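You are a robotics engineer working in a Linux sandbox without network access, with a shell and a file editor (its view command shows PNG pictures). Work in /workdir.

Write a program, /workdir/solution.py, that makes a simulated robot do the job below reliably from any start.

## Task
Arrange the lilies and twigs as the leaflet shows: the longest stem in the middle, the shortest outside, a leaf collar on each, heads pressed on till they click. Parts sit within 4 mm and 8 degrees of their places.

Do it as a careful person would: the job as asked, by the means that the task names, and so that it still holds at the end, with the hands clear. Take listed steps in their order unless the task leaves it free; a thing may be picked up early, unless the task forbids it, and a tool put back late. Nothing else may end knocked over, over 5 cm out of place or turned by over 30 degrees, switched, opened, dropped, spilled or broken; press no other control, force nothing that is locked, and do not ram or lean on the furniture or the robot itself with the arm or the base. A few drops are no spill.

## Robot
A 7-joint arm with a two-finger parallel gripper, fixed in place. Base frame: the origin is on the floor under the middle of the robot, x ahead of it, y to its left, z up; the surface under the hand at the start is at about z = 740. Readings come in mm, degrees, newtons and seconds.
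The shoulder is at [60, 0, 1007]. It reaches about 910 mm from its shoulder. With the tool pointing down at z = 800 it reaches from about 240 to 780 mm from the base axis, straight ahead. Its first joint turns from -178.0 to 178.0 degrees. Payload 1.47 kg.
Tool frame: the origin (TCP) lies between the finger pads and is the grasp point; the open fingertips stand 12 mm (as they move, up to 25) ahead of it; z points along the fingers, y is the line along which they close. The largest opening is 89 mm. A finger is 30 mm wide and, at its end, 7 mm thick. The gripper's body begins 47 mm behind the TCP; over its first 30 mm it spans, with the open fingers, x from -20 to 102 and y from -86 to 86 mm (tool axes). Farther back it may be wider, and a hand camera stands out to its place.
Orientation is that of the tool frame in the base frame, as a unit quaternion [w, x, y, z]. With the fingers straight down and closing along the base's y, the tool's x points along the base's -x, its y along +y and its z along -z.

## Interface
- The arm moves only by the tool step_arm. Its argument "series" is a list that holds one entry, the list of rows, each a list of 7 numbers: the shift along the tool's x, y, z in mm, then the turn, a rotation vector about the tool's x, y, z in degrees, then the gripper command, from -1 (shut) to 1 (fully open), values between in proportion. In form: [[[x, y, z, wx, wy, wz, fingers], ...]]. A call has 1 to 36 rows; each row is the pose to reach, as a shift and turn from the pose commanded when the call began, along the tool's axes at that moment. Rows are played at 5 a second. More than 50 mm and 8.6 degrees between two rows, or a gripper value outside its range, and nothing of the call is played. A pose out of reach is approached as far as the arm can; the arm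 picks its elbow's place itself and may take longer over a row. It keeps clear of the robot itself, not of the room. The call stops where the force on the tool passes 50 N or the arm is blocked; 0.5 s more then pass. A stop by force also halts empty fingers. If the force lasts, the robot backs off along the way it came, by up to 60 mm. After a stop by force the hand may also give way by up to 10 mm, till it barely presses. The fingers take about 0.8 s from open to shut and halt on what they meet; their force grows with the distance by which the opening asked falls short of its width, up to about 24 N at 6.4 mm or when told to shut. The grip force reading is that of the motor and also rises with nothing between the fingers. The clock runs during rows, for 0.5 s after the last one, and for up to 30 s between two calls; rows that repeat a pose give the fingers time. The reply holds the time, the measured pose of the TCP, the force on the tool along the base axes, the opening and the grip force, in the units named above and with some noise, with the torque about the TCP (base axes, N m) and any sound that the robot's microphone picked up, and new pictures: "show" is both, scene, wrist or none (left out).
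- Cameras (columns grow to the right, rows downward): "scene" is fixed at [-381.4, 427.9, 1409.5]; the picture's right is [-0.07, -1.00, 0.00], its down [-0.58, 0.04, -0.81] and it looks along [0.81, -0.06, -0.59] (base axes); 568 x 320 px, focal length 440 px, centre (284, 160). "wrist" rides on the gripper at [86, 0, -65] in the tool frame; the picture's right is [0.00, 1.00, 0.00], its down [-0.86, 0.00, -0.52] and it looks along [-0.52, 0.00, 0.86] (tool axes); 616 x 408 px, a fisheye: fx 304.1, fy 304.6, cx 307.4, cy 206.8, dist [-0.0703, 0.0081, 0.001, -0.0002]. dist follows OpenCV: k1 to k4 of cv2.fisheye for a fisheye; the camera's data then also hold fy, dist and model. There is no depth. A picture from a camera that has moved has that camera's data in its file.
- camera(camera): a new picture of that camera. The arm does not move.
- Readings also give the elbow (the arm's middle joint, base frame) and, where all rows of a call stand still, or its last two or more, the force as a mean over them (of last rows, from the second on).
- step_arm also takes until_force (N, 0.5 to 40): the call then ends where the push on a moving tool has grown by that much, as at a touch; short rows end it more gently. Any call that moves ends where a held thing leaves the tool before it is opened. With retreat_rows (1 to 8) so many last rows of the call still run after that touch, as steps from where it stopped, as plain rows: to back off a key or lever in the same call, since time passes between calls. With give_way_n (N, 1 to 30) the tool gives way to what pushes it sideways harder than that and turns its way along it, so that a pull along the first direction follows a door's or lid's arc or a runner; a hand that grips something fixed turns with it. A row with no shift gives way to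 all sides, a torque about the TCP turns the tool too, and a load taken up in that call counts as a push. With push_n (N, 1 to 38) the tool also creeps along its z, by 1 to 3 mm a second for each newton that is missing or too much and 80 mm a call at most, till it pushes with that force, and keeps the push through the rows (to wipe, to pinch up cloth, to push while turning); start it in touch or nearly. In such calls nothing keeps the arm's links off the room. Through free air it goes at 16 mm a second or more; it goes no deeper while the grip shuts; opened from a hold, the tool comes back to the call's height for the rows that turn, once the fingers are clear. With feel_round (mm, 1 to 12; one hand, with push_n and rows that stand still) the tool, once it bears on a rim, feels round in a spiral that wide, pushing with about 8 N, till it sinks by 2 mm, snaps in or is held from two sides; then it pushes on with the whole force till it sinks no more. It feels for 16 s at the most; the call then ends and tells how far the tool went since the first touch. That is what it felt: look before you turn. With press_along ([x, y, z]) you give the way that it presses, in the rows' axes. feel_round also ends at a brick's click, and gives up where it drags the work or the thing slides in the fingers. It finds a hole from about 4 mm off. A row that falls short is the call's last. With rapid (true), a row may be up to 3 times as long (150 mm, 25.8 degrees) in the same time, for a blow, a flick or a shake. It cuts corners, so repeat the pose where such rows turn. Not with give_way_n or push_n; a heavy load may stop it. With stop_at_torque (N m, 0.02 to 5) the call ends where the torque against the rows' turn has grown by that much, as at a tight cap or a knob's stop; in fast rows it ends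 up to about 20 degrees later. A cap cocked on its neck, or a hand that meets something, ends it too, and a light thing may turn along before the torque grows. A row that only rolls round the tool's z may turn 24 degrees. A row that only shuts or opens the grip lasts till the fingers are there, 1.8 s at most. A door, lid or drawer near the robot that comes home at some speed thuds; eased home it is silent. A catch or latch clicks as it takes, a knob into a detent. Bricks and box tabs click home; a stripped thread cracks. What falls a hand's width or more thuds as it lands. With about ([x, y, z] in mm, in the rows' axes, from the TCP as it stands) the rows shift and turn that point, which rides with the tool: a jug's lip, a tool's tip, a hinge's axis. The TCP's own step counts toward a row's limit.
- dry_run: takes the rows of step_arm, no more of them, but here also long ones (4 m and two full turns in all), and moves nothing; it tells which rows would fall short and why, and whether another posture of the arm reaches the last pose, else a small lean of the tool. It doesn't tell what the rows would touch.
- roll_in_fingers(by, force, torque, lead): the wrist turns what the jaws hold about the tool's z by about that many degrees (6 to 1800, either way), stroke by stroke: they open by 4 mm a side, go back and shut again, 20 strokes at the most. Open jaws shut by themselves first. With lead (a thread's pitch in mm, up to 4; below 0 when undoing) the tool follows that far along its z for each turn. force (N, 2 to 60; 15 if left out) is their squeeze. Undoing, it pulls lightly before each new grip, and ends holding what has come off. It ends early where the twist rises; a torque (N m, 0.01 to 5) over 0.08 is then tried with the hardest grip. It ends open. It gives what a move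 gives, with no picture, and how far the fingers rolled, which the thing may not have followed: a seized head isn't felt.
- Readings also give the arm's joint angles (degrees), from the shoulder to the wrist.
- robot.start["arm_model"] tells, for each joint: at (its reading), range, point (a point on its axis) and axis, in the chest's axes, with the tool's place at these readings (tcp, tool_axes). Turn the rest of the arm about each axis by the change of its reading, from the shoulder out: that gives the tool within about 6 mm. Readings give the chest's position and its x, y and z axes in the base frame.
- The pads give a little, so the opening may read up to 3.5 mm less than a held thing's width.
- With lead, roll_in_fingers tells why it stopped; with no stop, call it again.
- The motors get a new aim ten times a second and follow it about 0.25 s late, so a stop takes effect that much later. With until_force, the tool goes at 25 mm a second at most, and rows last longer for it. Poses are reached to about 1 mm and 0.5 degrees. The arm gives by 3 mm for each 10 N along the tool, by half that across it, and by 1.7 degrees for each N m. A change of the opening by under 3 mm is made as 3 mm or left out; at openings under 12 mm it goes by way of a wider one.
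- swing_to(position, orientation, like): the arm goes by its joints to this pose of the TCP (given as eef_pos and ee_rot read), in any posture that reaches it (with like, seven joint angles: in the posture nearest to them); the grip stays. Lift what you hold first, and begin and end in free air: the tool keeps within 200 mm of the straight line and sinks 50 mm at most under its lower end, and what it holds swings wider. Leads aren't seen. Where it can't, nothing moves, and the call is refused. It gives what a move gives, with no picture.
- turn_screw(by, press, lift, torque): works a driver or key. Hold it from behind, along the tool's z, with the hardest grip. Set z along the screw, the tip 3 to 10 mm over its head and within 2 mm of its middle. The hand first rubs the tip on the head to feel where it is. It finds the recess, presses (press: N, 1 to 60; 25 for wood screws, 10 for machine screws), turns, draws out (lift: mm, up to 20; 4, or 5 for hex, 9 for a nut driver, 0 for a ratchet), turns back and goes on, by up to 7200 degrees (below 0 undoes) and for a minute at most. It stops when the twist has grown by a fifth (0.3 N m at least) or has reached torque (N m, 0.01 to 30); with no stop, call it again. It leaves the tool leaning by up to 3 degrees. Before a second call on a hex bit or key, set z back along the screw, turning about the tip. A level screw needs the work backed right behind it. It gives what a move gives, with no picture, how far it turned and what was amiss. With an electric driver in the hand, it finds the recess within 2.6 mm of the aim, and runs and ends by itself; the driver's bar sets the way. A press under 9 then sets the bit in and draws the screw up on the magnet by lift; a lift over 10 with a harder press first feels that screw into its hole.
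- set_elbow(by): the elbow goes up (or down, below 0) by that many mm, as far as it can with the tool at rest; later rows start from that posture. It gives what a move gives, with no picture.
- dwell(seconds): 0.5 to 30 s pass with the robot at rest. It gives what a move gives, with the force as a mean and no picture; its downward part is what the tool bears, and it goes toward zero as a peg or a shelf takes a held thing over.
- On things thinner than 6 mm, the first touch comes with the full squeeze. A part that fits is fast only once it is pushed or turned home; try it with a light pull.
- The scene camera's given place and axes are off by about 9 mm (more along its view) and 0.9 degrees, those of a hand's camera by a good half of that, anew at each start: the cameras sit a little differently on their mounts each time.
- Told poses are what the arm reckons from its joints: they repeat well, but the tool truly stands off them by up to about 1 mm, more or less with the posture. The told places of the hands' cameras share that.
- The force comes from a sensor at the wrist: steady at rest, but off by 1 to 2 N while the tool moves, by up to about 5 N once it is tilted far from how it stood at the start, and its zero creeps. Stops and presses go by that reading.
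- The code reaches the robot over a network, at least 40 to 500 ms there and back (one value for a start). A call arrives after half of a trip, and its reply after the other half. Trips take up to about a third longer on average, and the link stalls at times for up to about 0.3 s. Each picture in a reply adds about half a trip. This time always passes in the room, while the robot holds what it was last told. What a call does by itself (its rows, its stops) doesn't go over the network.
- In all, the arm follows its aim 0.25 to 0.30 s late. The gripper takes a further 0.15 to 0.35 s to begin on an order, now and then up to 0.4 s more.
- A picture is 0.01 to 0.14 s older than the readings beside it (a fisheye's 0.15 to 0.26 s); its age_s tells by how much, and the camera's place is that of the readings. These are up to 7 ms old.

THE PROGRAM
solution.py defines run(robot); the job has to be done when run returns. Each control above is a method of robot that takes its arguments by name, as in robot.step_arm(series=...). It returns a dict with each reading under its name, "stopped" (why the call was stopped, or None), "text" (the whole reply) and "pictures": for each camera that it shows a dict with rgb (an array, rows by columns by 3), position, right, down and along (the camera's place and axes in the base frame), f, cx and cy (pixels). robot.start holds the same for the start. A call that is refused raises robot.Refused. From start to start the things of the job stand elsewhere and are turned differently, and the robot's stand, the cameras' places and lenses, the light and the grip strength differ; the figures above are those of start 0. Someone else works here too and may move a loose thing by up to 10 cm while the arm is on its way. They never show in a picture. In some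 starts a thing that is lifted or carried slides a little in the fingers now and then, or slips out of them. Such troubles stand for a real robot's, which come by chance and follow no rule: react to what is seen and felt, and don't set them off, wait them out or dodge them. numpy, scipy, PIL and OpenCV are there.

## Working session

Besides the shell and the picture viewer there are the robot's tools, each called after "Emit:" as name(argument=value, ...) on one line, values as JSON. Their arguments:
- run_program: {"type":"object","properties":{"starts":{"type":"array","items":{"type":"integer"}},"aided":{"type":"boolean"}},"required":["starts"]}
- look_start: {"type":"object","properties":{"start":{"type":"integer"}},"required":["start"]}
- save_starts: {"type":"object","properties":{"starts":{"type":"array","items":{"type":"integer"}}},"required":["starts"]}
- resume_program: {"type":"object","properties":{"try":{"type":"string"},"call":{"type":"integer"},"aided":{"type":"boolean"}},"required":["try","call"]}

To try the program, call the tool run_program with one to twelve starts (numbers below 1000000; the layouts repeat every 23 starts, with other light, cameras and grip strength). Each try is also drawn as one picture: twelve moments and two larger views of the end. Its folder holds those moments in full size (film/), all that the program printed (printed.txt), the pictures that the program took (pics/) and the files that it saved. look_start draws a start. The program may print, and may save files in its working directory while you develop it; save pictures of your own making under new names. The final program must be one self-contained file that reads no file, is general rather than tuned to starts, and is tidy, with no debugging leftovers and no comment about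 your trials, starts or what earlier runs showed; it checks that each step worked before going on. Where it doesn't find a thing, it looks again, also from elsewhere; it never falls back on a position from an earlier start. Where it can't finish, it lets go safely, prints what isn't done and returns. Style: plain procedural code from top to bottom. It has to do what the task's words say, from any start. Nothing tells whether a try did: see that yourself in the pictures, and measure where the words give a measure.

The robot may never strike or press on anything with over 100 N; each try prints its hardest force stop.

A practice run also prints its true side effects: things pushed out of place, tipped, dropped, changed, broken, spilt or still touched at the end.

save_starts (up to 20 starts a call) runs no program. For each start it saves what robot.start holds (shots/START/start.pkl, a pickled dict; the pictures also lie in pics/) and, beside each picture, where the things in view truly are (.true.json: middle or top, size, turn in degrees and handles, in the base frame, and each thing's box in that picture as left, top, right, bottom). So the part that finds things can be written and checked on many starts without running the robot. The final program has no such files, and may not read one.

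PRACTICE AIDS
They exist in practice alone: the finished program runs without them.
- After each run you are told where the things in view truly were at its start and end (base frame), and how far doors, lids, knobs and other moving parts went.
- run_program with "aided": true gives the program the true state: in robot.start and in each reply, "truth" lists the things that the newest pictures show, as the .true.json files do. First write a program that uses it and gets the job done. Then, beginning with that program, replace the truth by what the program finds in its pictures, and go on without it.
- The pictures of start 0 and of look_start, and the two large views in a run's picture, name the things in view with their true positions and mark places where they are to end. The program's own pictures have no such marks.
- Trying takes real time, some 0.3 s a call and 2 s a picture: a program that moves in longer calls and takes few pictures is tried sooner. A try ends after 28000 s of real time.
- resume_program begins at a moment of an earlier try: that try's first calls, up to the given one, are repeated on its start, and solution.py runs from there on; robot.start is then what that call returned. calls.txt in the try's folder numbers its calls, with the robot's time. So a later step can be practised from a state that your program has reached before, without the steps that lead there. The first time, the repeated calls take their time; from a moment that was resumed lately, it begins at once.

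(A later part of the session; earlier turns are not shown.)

View /workdir/v/a.png

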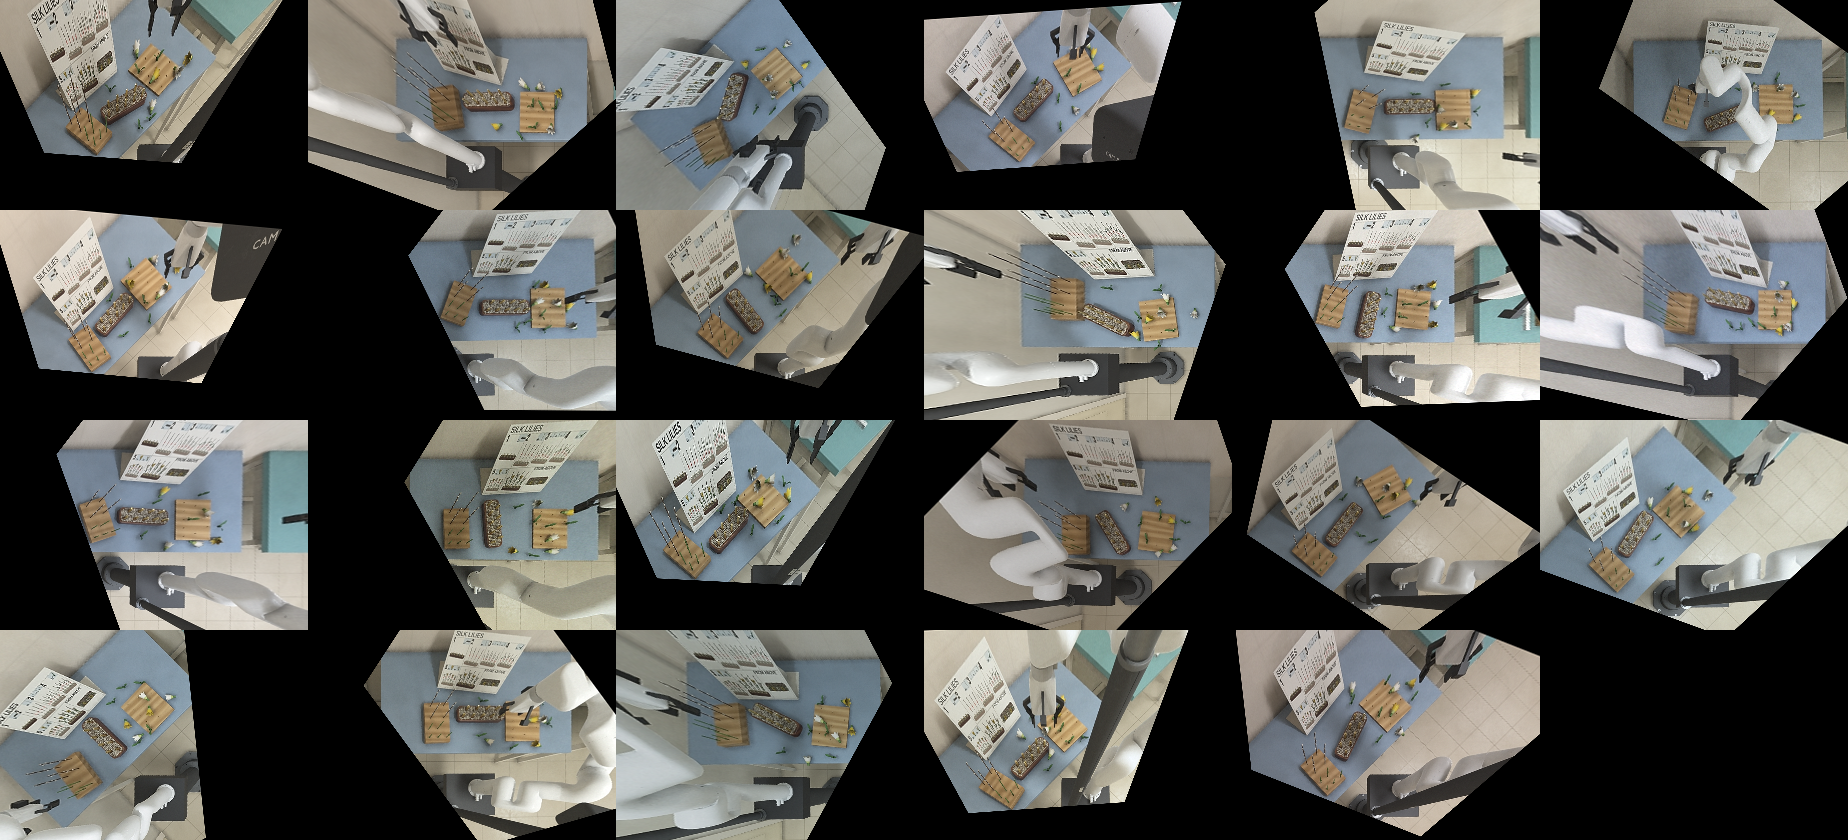

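```bash
cd /workdir; ls; ls runs; cat dev/cam.py dev/kin.py dev/xlib.py dev/ba.py
```

```text
dev
mont.py
pics
runs
shots
solution.py
start0
tab.py
v
003_start1
004_start1
005_start5
006_start5
007_start5
008_start5
import numpy as np, cv2, pickle, json
from scipy.spatial.transform import Rotation as Rot
np.set_printoptions(precision=2, suppress=True, linewidth=170)
def camR(pic):
    M=np.column_stack([pic['right'],pic['down'],pic['along']]); u,_,v=np.linalg.svd(M); return u@v
def proj_c(pic,X):
    X=np.asarray(X,float)
    if 'dist' not in pic: return np.stack([pic['f']*X[...,0]/X[...,2]+pic['cx'],pic['f']*X[...,1]/X[...,2]+pic['cy']],-1)
    r=np.hypot(X[...,0],X[...,1])+1e-12; t=np.arctan2(r,X[...,2]); k=pic['dist']; t2=t*t
    d=t*(1+t2*(k[0]+t2*(k[1]+t2*(k[2]+t2*k[3]))))/r
    return np.stack([pic['f']*X[...,0]*d+pic['cx'],pic['fy']*X[...,1]*d+pic['cy']],-1)
def ray_c(pic,uv):
    uv=np.asarray(uv,float)
    x=(uv[...,0]-pic['cx'])/pic['f']; y=(uv[...,1]-pic['cy'])/pic.get('fy',pic['f'])
    if 'dist' not in pic:
        v=np.stack([x,y,np.ones_like(x)],-1); return v/np.linalg.norm(v,axis=-1,keepdims=True)
    d=np.hypot(x,y)+1e-12; t=d.copy(); k=pic['dist']
    for _ in range(12):
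        t2=t*t; t=d/(1+t2*(k[0]+t2*(k[1]+t2*(k[2]+t2*k[3]))))
    return np.stack([x/d*np.sin(t),y/d*np.sin(t),np.cos(t)],-1)
def campose(pic,cal=None):
    R=camR(pic); p=np.array(pic['position'],float)
    if cal is not None: p=p+R@cal[:3]; R=R@Rot.from_rotvec(cal[3:6],degrees=True).as_matrix()
    return p,R
def proj(pic,X,cal=None):
    p,R=campose(pic,cal); return proj_c(pic,(np.asarray(X,float)-p)@R)
def ortho(pic,o,ex,ey,w,h,s=2,cal=None):
    a,b=np.meshgrid((np.arange(int(w*s))+.5)/s-w/2,(np.arange(int(h*s))+.5)/s-h/2)
    X=np.asarray(o,float)+a[...,None]*np.asarray(ex,float)+b[...,None]*np.asarray(ey,float)
    uv=proj(pic,X,cal).astype(np.float32)
    return cv2.remap(np.ascontiguousarray(pic['rgb'][...,::-1]),uv[...,0],uv[...,1],cv2.INTER_CUBIC)
def truth(s):
    T={}
    for c in ['scene','wrist']:
        for x in json.load(open(f'/workdir/shots/{s}/pics/000_{c}.true.json'))['things']: T[(x['name'],tuple(x['centre']))]=x
    return list(T.values())
def start(s): return pickle.load(open(f'/workdir/shots/{s}/start.pkl','rb'))
def load(run):
    import glob
    d=glob.glob(f'/workdir/runs/{run:03d}_*')[0]
    S=pickle.load(open(d+'/shots.pkl','rb'))
    try: cal=np.load(d+'/cal.npy')
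    except Exception: cal=None
    return S,[s['pictures'].get('wrist') for s in S],cal
def grid(im,w,h,s,step=10,x0=0,y0=0,flipy=True):
    im=im.copy(); ov=im.copy()
    for a in np.arange(np.ceil((x0-w/2)/step)*step,x0+w/2,step):
        u=int(round((a-x0+w/2)*s-.5)); cv2.line(ov,(u,0),(u,im.shape[0]),(0,0,255),1); cv2.putText(im,'%d'%a,(u+1,10),0,.35,(0,255,255),1)
    for b in np.arange(np.ceil((y0-h/2)/step)*step,y0+h/2,step):
        v=int(round(((y0-b) +h/2)*s-.5)); cv2.line(ov,(0,v),(im.shape[1],v),(0,0,255),1); cv2.putText(im,'%d'%b,(0,v-1),0,.35,(0,255,255),1)
    return cv2.addWeighted(im,.75,ov,.25,0)
def side(pic,cal,o,ex,w,h,s,step=10,up=(0,0,1),y0=None,x0=0,gain=1):
    im=ortho(pic,o,ex,-np.asarray(up,float),w,h,s,cal)
    im=np.clip(im*float(gain),0,255).astype(np.uint8)
    return grid(im,w,h,s,step,x0,o[2] if y0 is None else y0)
def hv(a): a=np.radians(a); return np.array([np.cos(a),np.sin(a),0])
TC=np.column_stack([[0,1,0],[-0.8552,0,-0.5184],[-0.5184,0,0.8552]])
def toolpose(pic):
    R=camR(pic)@TC.T; return np.array(pic['position'])-R@np.array([86.45,0.25,-63.85]),R
def tri(pa,ra,pb,rb):
    n=np.cross(ra,rb); t=pb-pa; nn=(n*n).sum(-1)
    sa=(np.cross(t,rb)*n).sum(-1)/nn; sb=(np.cross(t,ra)*n).sum(-1)/nn
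    A=pa+ra*sa[...,None]; B=pb+rb*sb[...,None]
    return (A+B)/2,np.linalg.norm(A-B,axis=-1),np.sqrt(nn)
import numpy as np
from scipy.spatial.transform import Rotation as Rot
ARM={}
def set_arm(start):
    m=start['arm_model']; c=np.array(start['chest position'],float)
    ARM.update(at=np.array(m['at']),rng=np.array(m['range']),pt=np.array(m['point'])+c,ax=np.array(m['axis'])/np.linalg.norm(m['axis'],axis=1)[:,None],
       tcp=np.array(m['tcp'])+c,R=Rot.from_matrix(np.array(m['tool_axes']).T).as_matrix())
    K=np.zeros((7,3,3))
    for i,(x,y,z) in enumerate(ARM['ax']): K[i]=[[0,-z,y],[z,0,-x],[-y,x,0]]
    ARM['K']=K; ARM['KK']=K@K
def fk(q):
    q=np.atleast_2d(q); n=len(q); a=np.radians(q-ARM['at'])
    R=np.broadcast_to(np.eye(3),(n,3,3)); t=np.zeros((n,3)); pts=[];axs=[]
    for i in range(7):
        p=R@ARM['pt'][i]+t; pts.append(p); axs.append(R@ARM['ax'][i])
        R=R@(np.eye(3)+np.sin(a[:,i,None,None])*ARM['K'][i]+(1-np.cos(a[:,i,None,None]))*ARM['KK'][i])
        t=p-R@ARM['pt'][i]
    return R@ARM['tcp']+t,R@ARM['R'],np.stack(pts,1),np.stack(axs,1)
def ik(P,Rs,q,iters=40,margin=6):
    q=np.array(q,float); lo,hi=ARM['rng'][:,0]+margin,ARM['rng'][:,1]-margin
    for it in range(iters+1):
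        p,R,pts,axs=fk(q)
        e=np.concatenate([P-p,200*Rot.from_matrix(Rs@R.transpose(0,2,1)).as_rotvec()],1)
        if it==iters: break
        J=np.concatenate([np.cross(axs,p[:,None]-pts),200*axs],2)
        for _ in range(2):
            d=(J@np.linalg.solve(J.transpose(0,2,1)@J+100*np.eye(6),e[...,None]))[...,0]
            J=J*~(((q<=lo)&(d<0))|((q>=hi)&(d>0)))[...,None]
        d=np.degrees(d); d*=np.minimum(1,25/(np.abs(d).max(1)+1e-9))[:,None]
        q=np.clip(q+d,lo,hi)
    return q,np.linalg.norm(e,axis=1)
import numpy as np, pickle, time
from scipy.spatial.transform import Rotation as Rot
np.set_printoptions(precision=2, suppress=True, linewidth=150)
class G: pass
g=G()
def unit(v):
    v=np.asarray(v,float); return v/np.linalg.norm(v)
def pose(r=None):
    r=r or g.last
    w,x,y,z=r['ee_rot']
    return np.array(r['eef_pos'],float), Rot.from_quat([x,y,z,w]).as_matrix()
def init(robot):
    g.robot=robot; g.last=robot.start; g.grip=1.0; g.shots=[]; g.cmd=pose()
def frame(z,x):
    z=unit(z); x=np.asarray(x,float); x=unit(x-z*(x@z)); return np.column_stack([x,np.cross(z,x),z])
def tool(az,tilt=0):
    # fingers lean away along azimuth az; the camera is on the rear/under side
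    a=np.radians(az); t=np.radians(tilt); h=np.array([np.cos(a),np.sin(a),0])
    return frame(h*np.sin(t)+np.array([0,0,-np.cos(t)]), -h*np.cos(t)-np.array([0,0,np.sin(t)]))
def toolup(az,tilt=0):
    R=tool(az,tilt); return R@np.diag([-1,-1,1])
def rows(p,R,grip,step=40,turn=8,hold=0):
    p0,R0=g.cmd
    d=R0.T@(np.asarray(p)-p0); w=Rot.from_matrix(R0.T@R).as_rotvec(degrees=True)
    n=int(max(1,np.ceil(np.linalg.norm(d)/step),np.ceil(np.linalg.norm(w)/turn)))
    return [[*map(float,d*k/n),*map(float,w*k/n),float(grip)] for k in list(range(1,n+1))+[n]*hold]
def move(p,R=None,grip=None,show=None,step=40,turn=8,hold=0,**kw):
    if R is None: R=g.cmd[1]
    if grip is not None: g.grip=grip
    while True:
        rs=rows(p,R,g.grip,step,turn,hold)
        a=dict(series=[rs[:36]],**kw)
        if show and len(rs)<=36: a['show']=show
        g.last=g.robot.step_arm(**a)
        r=rs[:36][-1]; g.cmd=(g.cmd[0]+g.cmd[1]@r[:3],g.cmd[1]@Rot.from_rotvec(r[3:6],degrees=True).as_matrix())
        if g.last['stopped']: g.cmd=pose()
        if len(rs)<=36 or g.last['stopped']: break
    e=np.linalg.norm(pose()[0]-p)
    if g.last['stopped'] or e>8: print('MOVE',np.array(p),'err',e,g.last['stopped'])
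    if show: g.shots.append({k:v for k,v in g.last.items()})
    return g.last
def swing(p,R,like=None):
    x,y,z,w=Rot.from_matrix(R).as_quat()
    kw={} if like is None else dict(like=[float(v) for v in like])
    g.last=g.robot.swing_to(position=[float(v) for v in p],orientation=[float(w),float(x),float(y),float(z)],**kw)
    g.cmd=pose()
    return g.last
def snap(cam='wrist'):
    r=g.robot.camera(camera=cam)
    d=dict(g.last); d.update(r); g.shots.append(d); return r
CAM=np.array([86,0,-65.]); ALONG=unit([-0.5184,0,0.8552])
def view(target,dist,R):
    return np.asarray(target,float)-R@(CAM+ALONG*dist)
def save(name='shots.pkl'):
    pickle.dump(g.shots,open(name,'wb'))
def ap(mm): return mm/88.8*2-1
def best_q(p,R,near=None):
    az=np.degrees(np.arctan2(p[1],p[0])); seeds=[]
    for q3 in (0,-40,40):
        for q5,q6 in ((0,70),(90,70),(-90,70),(0,-20),(170,40),(-170,40)):
            for q7 in (-120,0,120): seeds.append([az-q3*.7,10,q3,90,q5,q6,q7])
    seeds.append(g.last['joint angles'])
    n=len(seeds); q,e=ik(np.tile(p,(n,1)),np.tile(R,(n,1,1)),seeds)
    c=np.abs(q[:,2])+np.abs(q[:,0]-az)+.5*np.abs(q[:,4])+.2*np.abs(q-g.last['joint angles']).sum(1)+3*np.maximum(0,np.abs(q[:,6])-150)+1e4*(e>.5)
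    k=c.argmin()
    return q[k] if e[k]<.5 else None
def goto(p,R,show=True,up=None):
    p=np.asarray(p,float)
    if up:
        p0,R0=pose()
        if p0[2]<up: move([p0[0],p0[1],up],R0)
        goto([p[0],p[1],max(up,p[2])],R,False)
        move(p,R,hold=3,show='wrist' if show else None); return
    q=best_q(p,R)
    if q is None: print('no ik',p); return
    try: swing(p,R,q)
    except g.robot.Refused as e: print('refused',e); return
    print('goto',p,'want',q,'got',np.array(g.last['joint angles']),'t',g.last['t'],g.last['stopped'])
    if show: move(p,R,hold=2,show='wrist')
def things(r,name): return [t for t in r['truth'] if name in t['name']]
def hv(a): a=np.radians(a); return np.array([np.cos(a),np.sin(a),0])
Z=np.array([0,0,1.])
def log(tag):
    r=g.last; extra=[l for l in r['text'].split('\n') if l.split(':')[0] not in ('t','eef_pos','ee_rot','force','mean force','torque','finger_gap','grasp_force','joint angles','elbow','chest position','chest axes') and 'joints allow' not in l]
    print(tag,'t',r['t'],np.array(r['eef_pos']),'F',r.get('mean force',r['force']),'T',r['torque'],'gap',r['finger_gap'],r['grasp_force'],r['stopped'],extra)
def grip(mm,show=None):
    move(g.cmd[0],grip=ap(mm),hold=6,show=show); log('grip')
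def tr(name,near=None):
    for t in things(g.last,name):
        if near is None or np.hypot(*(np.array(t['centre'][:2])-near[:2]))<60: print('   truth',t['name'],t['centre'],t['yaw'],t['tilt'],t['foot_top_z'])
def descend(p,R,steps,fmax=15):
    for d in steps:
        move(p-Z*d,R,hold=2); log('down %.1f'%d)
        if g.last['force'][2]>fmax: break
def head_tool(m,a,u,phi,side,he=15.5,wc=7.0):
    c,s=np.cos(np.radians(phi)),np.sin(np.radians(phi))
    z=-a*c+u*s; e=-a*s-u*c
    corner=m+a*(he-wc*c/s)+u*wc
    return corner+15*e-24.3*z, frame(z,e*side)
import sys; sys.path[:0]=['/workdir/dev','/workdir']
from cam import *
from scipy.optimize import least_squares
def feats(pic):
    g=cv2.cvtColor(pic['rgb'],cv2.COLOR_RGB2GRAY)
    m=np.full(g.shape,255,np.uint8); v,u=np.mgrid[:g.shape[0],:g.shape[1]]
    m[np.hypot(u-pic['cx'],v-pic['cy'])>295]=0
    k,d=cv2.SIFT_create(contrastThreshold=0.02,enable_precise_upscale=True).detectAndCompute(g,m)
    return np.array([x.pt for x in k]),d
def epi(pics,M,cal):
    out=[]
    P=[campose(p,cal) for p in pics]
    for i,j,a,b in M:
        ra=a@P[i][1].T; rb=b@P[j][1].T; t=P[j][0]-P[i][0]
        na=np.cross(t,ra); nb=np.cross(t,rb)
        out.append((na*rb).sum(1)/np.sqrt((na**2).sum(1)+(nb**2).sum(1))*304)
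    return out
def calibrate(pics,verbose=True):
    F=[feats(p) for p in pics]; M=[]; bf=cv2.BFMatcher()
    for i in range(len(pics)):
        for j in range(i):
            if np.linalg.norm(pics[i]['position']-pics[j]['position'])<20: continue
            m=[x for x,y in bf.knnMatch(F[i][1],F[j][1],k=2) if x.distance<.7*y.distance]
            if len(m)<8: continue
            ua=F[i][0][[x.queryIdx for x in m]]; ub=F[j][0][[x.trainIdx for x in m]]
            k=np.linalg.norm(ua-ub,axis=1)>5
            a=ray_c(pics[i],ua[k]); b=ray_c(pics[j],ub[k])
            e=epi(pics,[(i,j,a,b)],None)[0]; k=np.abs(e)<10
            if k.sum()>=8: M.append((i,j,a[k],b[k]))
    cal=np.zeros(6)
    for sc in (3,1,.3):
        r=least_squares(lambda c:np.concatenate(epi(pics,M,c)+[c/np.array([50,50,50,5,5,5])]),cal,loss='cauchy',f_scale=sc); cal=r.x
    e=np.concatenate(epi(pics,M,cal))
    if verbose: print(len(M),len(e),'cal',cal,'mad',np.median(np.abs(e)),'sd',.3*np.sqrt(np.diag(np.linalg.inv(r.jac.T@r.jac))))
    return cal,M
if __name__=='__main__':
    S=pickle.load(open(sys.argv[1],'rb')); pics=[s['pictures']['wrist'] for s in S if 'wrist' in s['pictures']]
    cal,M=calibrate(pics); np.save(sys.argv[1].replace('shots.pkl','cal.npy'),cal)
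    calibrate(pics[::2]); calibrate(pics[1::2])
```

View /workdir/start0/pics/000_scene.png

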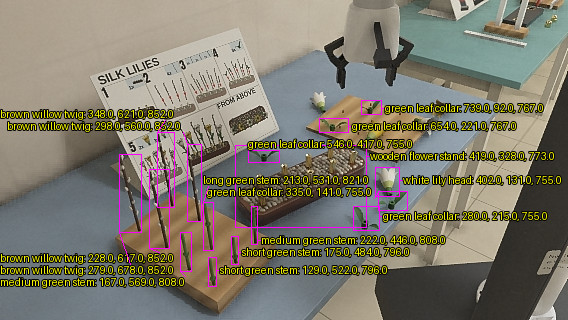

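View /workdir/start0/pics/000_wrist.png

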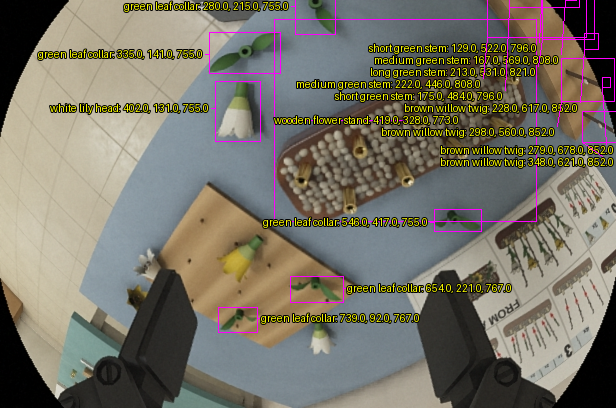

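```bash
cd /workdir; cat mont.py dev/sheet.py; ls v | head -50; ls runs/005_start5 runs/008_start5; ls runs/005_start5/pics | wc -l; cat solution.py | tail -50; python dev/sheet.py 5
```

```text
import sys, cv2, numpy as np
def mont(files, out, cols=2, scale=1.0):
    ims=[cv2.imread(f) if isinstance(f,str) else f for f in files]
    ims=[cv2.resize(i,None,fx=scale,fy=scale,interpolation=cv2.INTER_CUBIC) for i in ims]
    h=max(i.shape[0] for i in ims); w=max(i.shape[1] for i in ims)
    rows=(len(ims)+cols-1)//cols
    M=np.zeros((rows*h,cols*w,3),np.uint8)
    for k,i in enumerate(ims):
        M[k//cols*h:k//cols*h+i.shape[0],k%cols*w:k%cols*w+i.shape[1]]=i
    cv2.imwrite(out,M)
if __name__=='__main__':
    mont(sys.argv[4:],sys.argv[1],int(sys.argv[2]),float(sys.argv[3]))
import sys,pickle,glob,cv2,numpy as np
sys.path[:0]=['/workdir']
from mont import mont
d=glob.glob(f'/workdir/runs/{int(sys.argv[1]):03d}_*')[0]
S=pickle.load(open(d+'/shots.pkl','rb'))
ids=[int(x) for x in sys.argv[2:]] or range(len(S))
ims=[]
for k in ids:
    im=np.clip(S[k]['pictures']['wrist']['rgb'][60:,150:466,::-1]*1.3,0,255).astype(np.uint8).copy(); cv2.putText(im,str(k),(3,28),0,1,(0,0,255),2); ims.append(im)
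mont(ims,'/workdir/v/a.png',5,1)
a.png
b.png
c.png
d.png
runs/005_start5:
cal.npy
calls.txt
film
film.png
pics
printed.txt
shots.pkl
solution.py

runs/008_start5:
calls.txt
film
film.png
pics
printed.txt
shots.pkl
solution.py
92
    if q is None: print('no ik',p); return
    try: swing(p,R,q)
    except g.robot.Refused as e: print('refused',e); return
    print('goto',p,'want',q,'got',np.array(g.last['joint angles']),'t',g.last['t'],g.last['stopped'])
    if show: move(p,R,hold=2,show='wrist')
def things(r,name): return [t for t in r['truth'] if name in t['name']]
def hv(a): a=np.radians(a); return np.array([np.cos(a),np.sin(a),0])
Z=np.array([0,0,1.])
def log(tag):
    r=g.last; extra=[l for l in r['text'].split('\n') if l.split(':')[0] not in ('t','eef_pos','ee_rot','force','mean force','torque','finger_gap','grasp_force','joint angles','elbow','chest position','chest axes') and 'joints allow' not in l]
    print(tag,'t',r['t'],np.array(r['eef_pos']),'F',r.get('mean force',r['force']),'T',r['torque'],'gap',r['finger_gap'],r['grasp_force'],r['stopped'],extra)
def grip(mm,show=None):
    move(g.cmd[0],grip=ap(mm),hold=6,show=show); log('grip')
def tr(name,near=None):
    for t in things(g.last,name):
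        if near is None or np.hypot(*(np.array(t['centre'][:2])-near[:2]))<60: print('   truth',t['name'],t['centre'],t['yaw'],t['tilt'],t['foot_top_z'])
def descend(p,R,steps,fmax=15):
    for d in steps:
        move(p-Z*d,R,hold=2); log('down %.1f'%d)
        if g.last['force'][2]>fmax: break
def head_tool(m,a,u,phi,side,he=15.5,wc=7.0):
    c,s=np.cos(np.radians(phi)),np.sin(np.radians(phi))
    z=-a*c+u*s; e=-a*s-u*c
    corner=m+a*(he-wc*c/s)+u*wc
    return corner+15*e-24.3*z, frame(z,e*side)
start0={'arm_model': {'at': [81.94, -42.31, -46.25, 111.49, -29.51, 99.31, -140.93], 'range': [[-175.0, 175.0], [-116.0, 118.0], [-175.0, 175.0], [-3.0, 181.0], [-175.0, 175.0], [-95.0, 178.0], [-175.0, 175.0]], 'point': [[60.0, 0.0, 0.0], [60.0, 0.0, 0.0], [32.3, -195.3, 216.7], [73.7, -174.0, 241.1], [351.8, 2.1, 363.2], [351.8, 2.1, 363.2], [410.9, 50.0, 266.3]], 'axis': [[0.0, 0.0, 1.0], [-0.9901, 0.1402, 0.0], [-0.0944, -0.6665, 0.7395], [-0.6098, 0.6259, 0.4863], [0.7668, 0.621, 0.1622], [-0.6294, 0.7771, 0.0002], [0.0002, 0.0004, -1.0]], 'slides': [False, False, False, False, False, False, False], 'tcp': [410.9, 50.1, 116.5], 'tool_axes': [[-1.0, 0.0011, -0.0002], [0.0011, 1.0, 0.0004], [0.0002, 0.0004, -1.0]]}, 'chest position': [-0.1, -0.1, 1006.9]}
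def run(robot):
    init(robot); set_arm(start0); g.grip=-1
    p,R=pose(); print(p)
    top=np.array([p[0],p[1]+.7,928+26.5])
    descend(top,R,[0,10,30,45,50,52,54,56],4); tr('collar',p)
    grip(24); move(top+Z*40,hold=1,show='wrist'); tr('collar',p); tr('long')
    el=np.radians(17); a=hv(182)*np.cos(el)+Z*np.sin(el); u=hv(182)*np.sin(el)-Z*np.cos(el)
    m=np.array([620.4,-333.7,746.4])
    p,R=head_tool(m,a,u,45,1)
    move(top+Z*100)
    g.grip=ap(28)
    goto(p-R[:,2]*120+Z*80,R)
    move(p-R[:,2]*40,hold=2,show='wrist'); move(p,step=15,hold=2,show='wrist'); log('at'); tr('head',m)
    grip(0,'wrist'); tr('head',m)
    move(p+Z*30,hold=2,show='wrist');tr('head',m)
    move(p+Z*280,hold=2,show='wrist');tr('head',m)
    top=np.array([343.3,-141,928.])
    p,R=head_tool(top,Z,hv(81),45,1)
    goto(p+Z*80,R); tr('head',top)
    move(p+Z*8,hold=2,show='both'); tr('head',top)
    descend(p,R,[0,2,4,6,8,10,12,14,16,18,20,22,24,26],25)
    move(g.cmd[0],show='wrist'); tr('head',top); tr('long'); tr('collar',top)
    move(pose()[0]); grip(24); move(g.cmd[0]-R[:,2]*50,hold=2,show='both'); tr('head',top); tr('long'); tr('collar',top)
    save()
```

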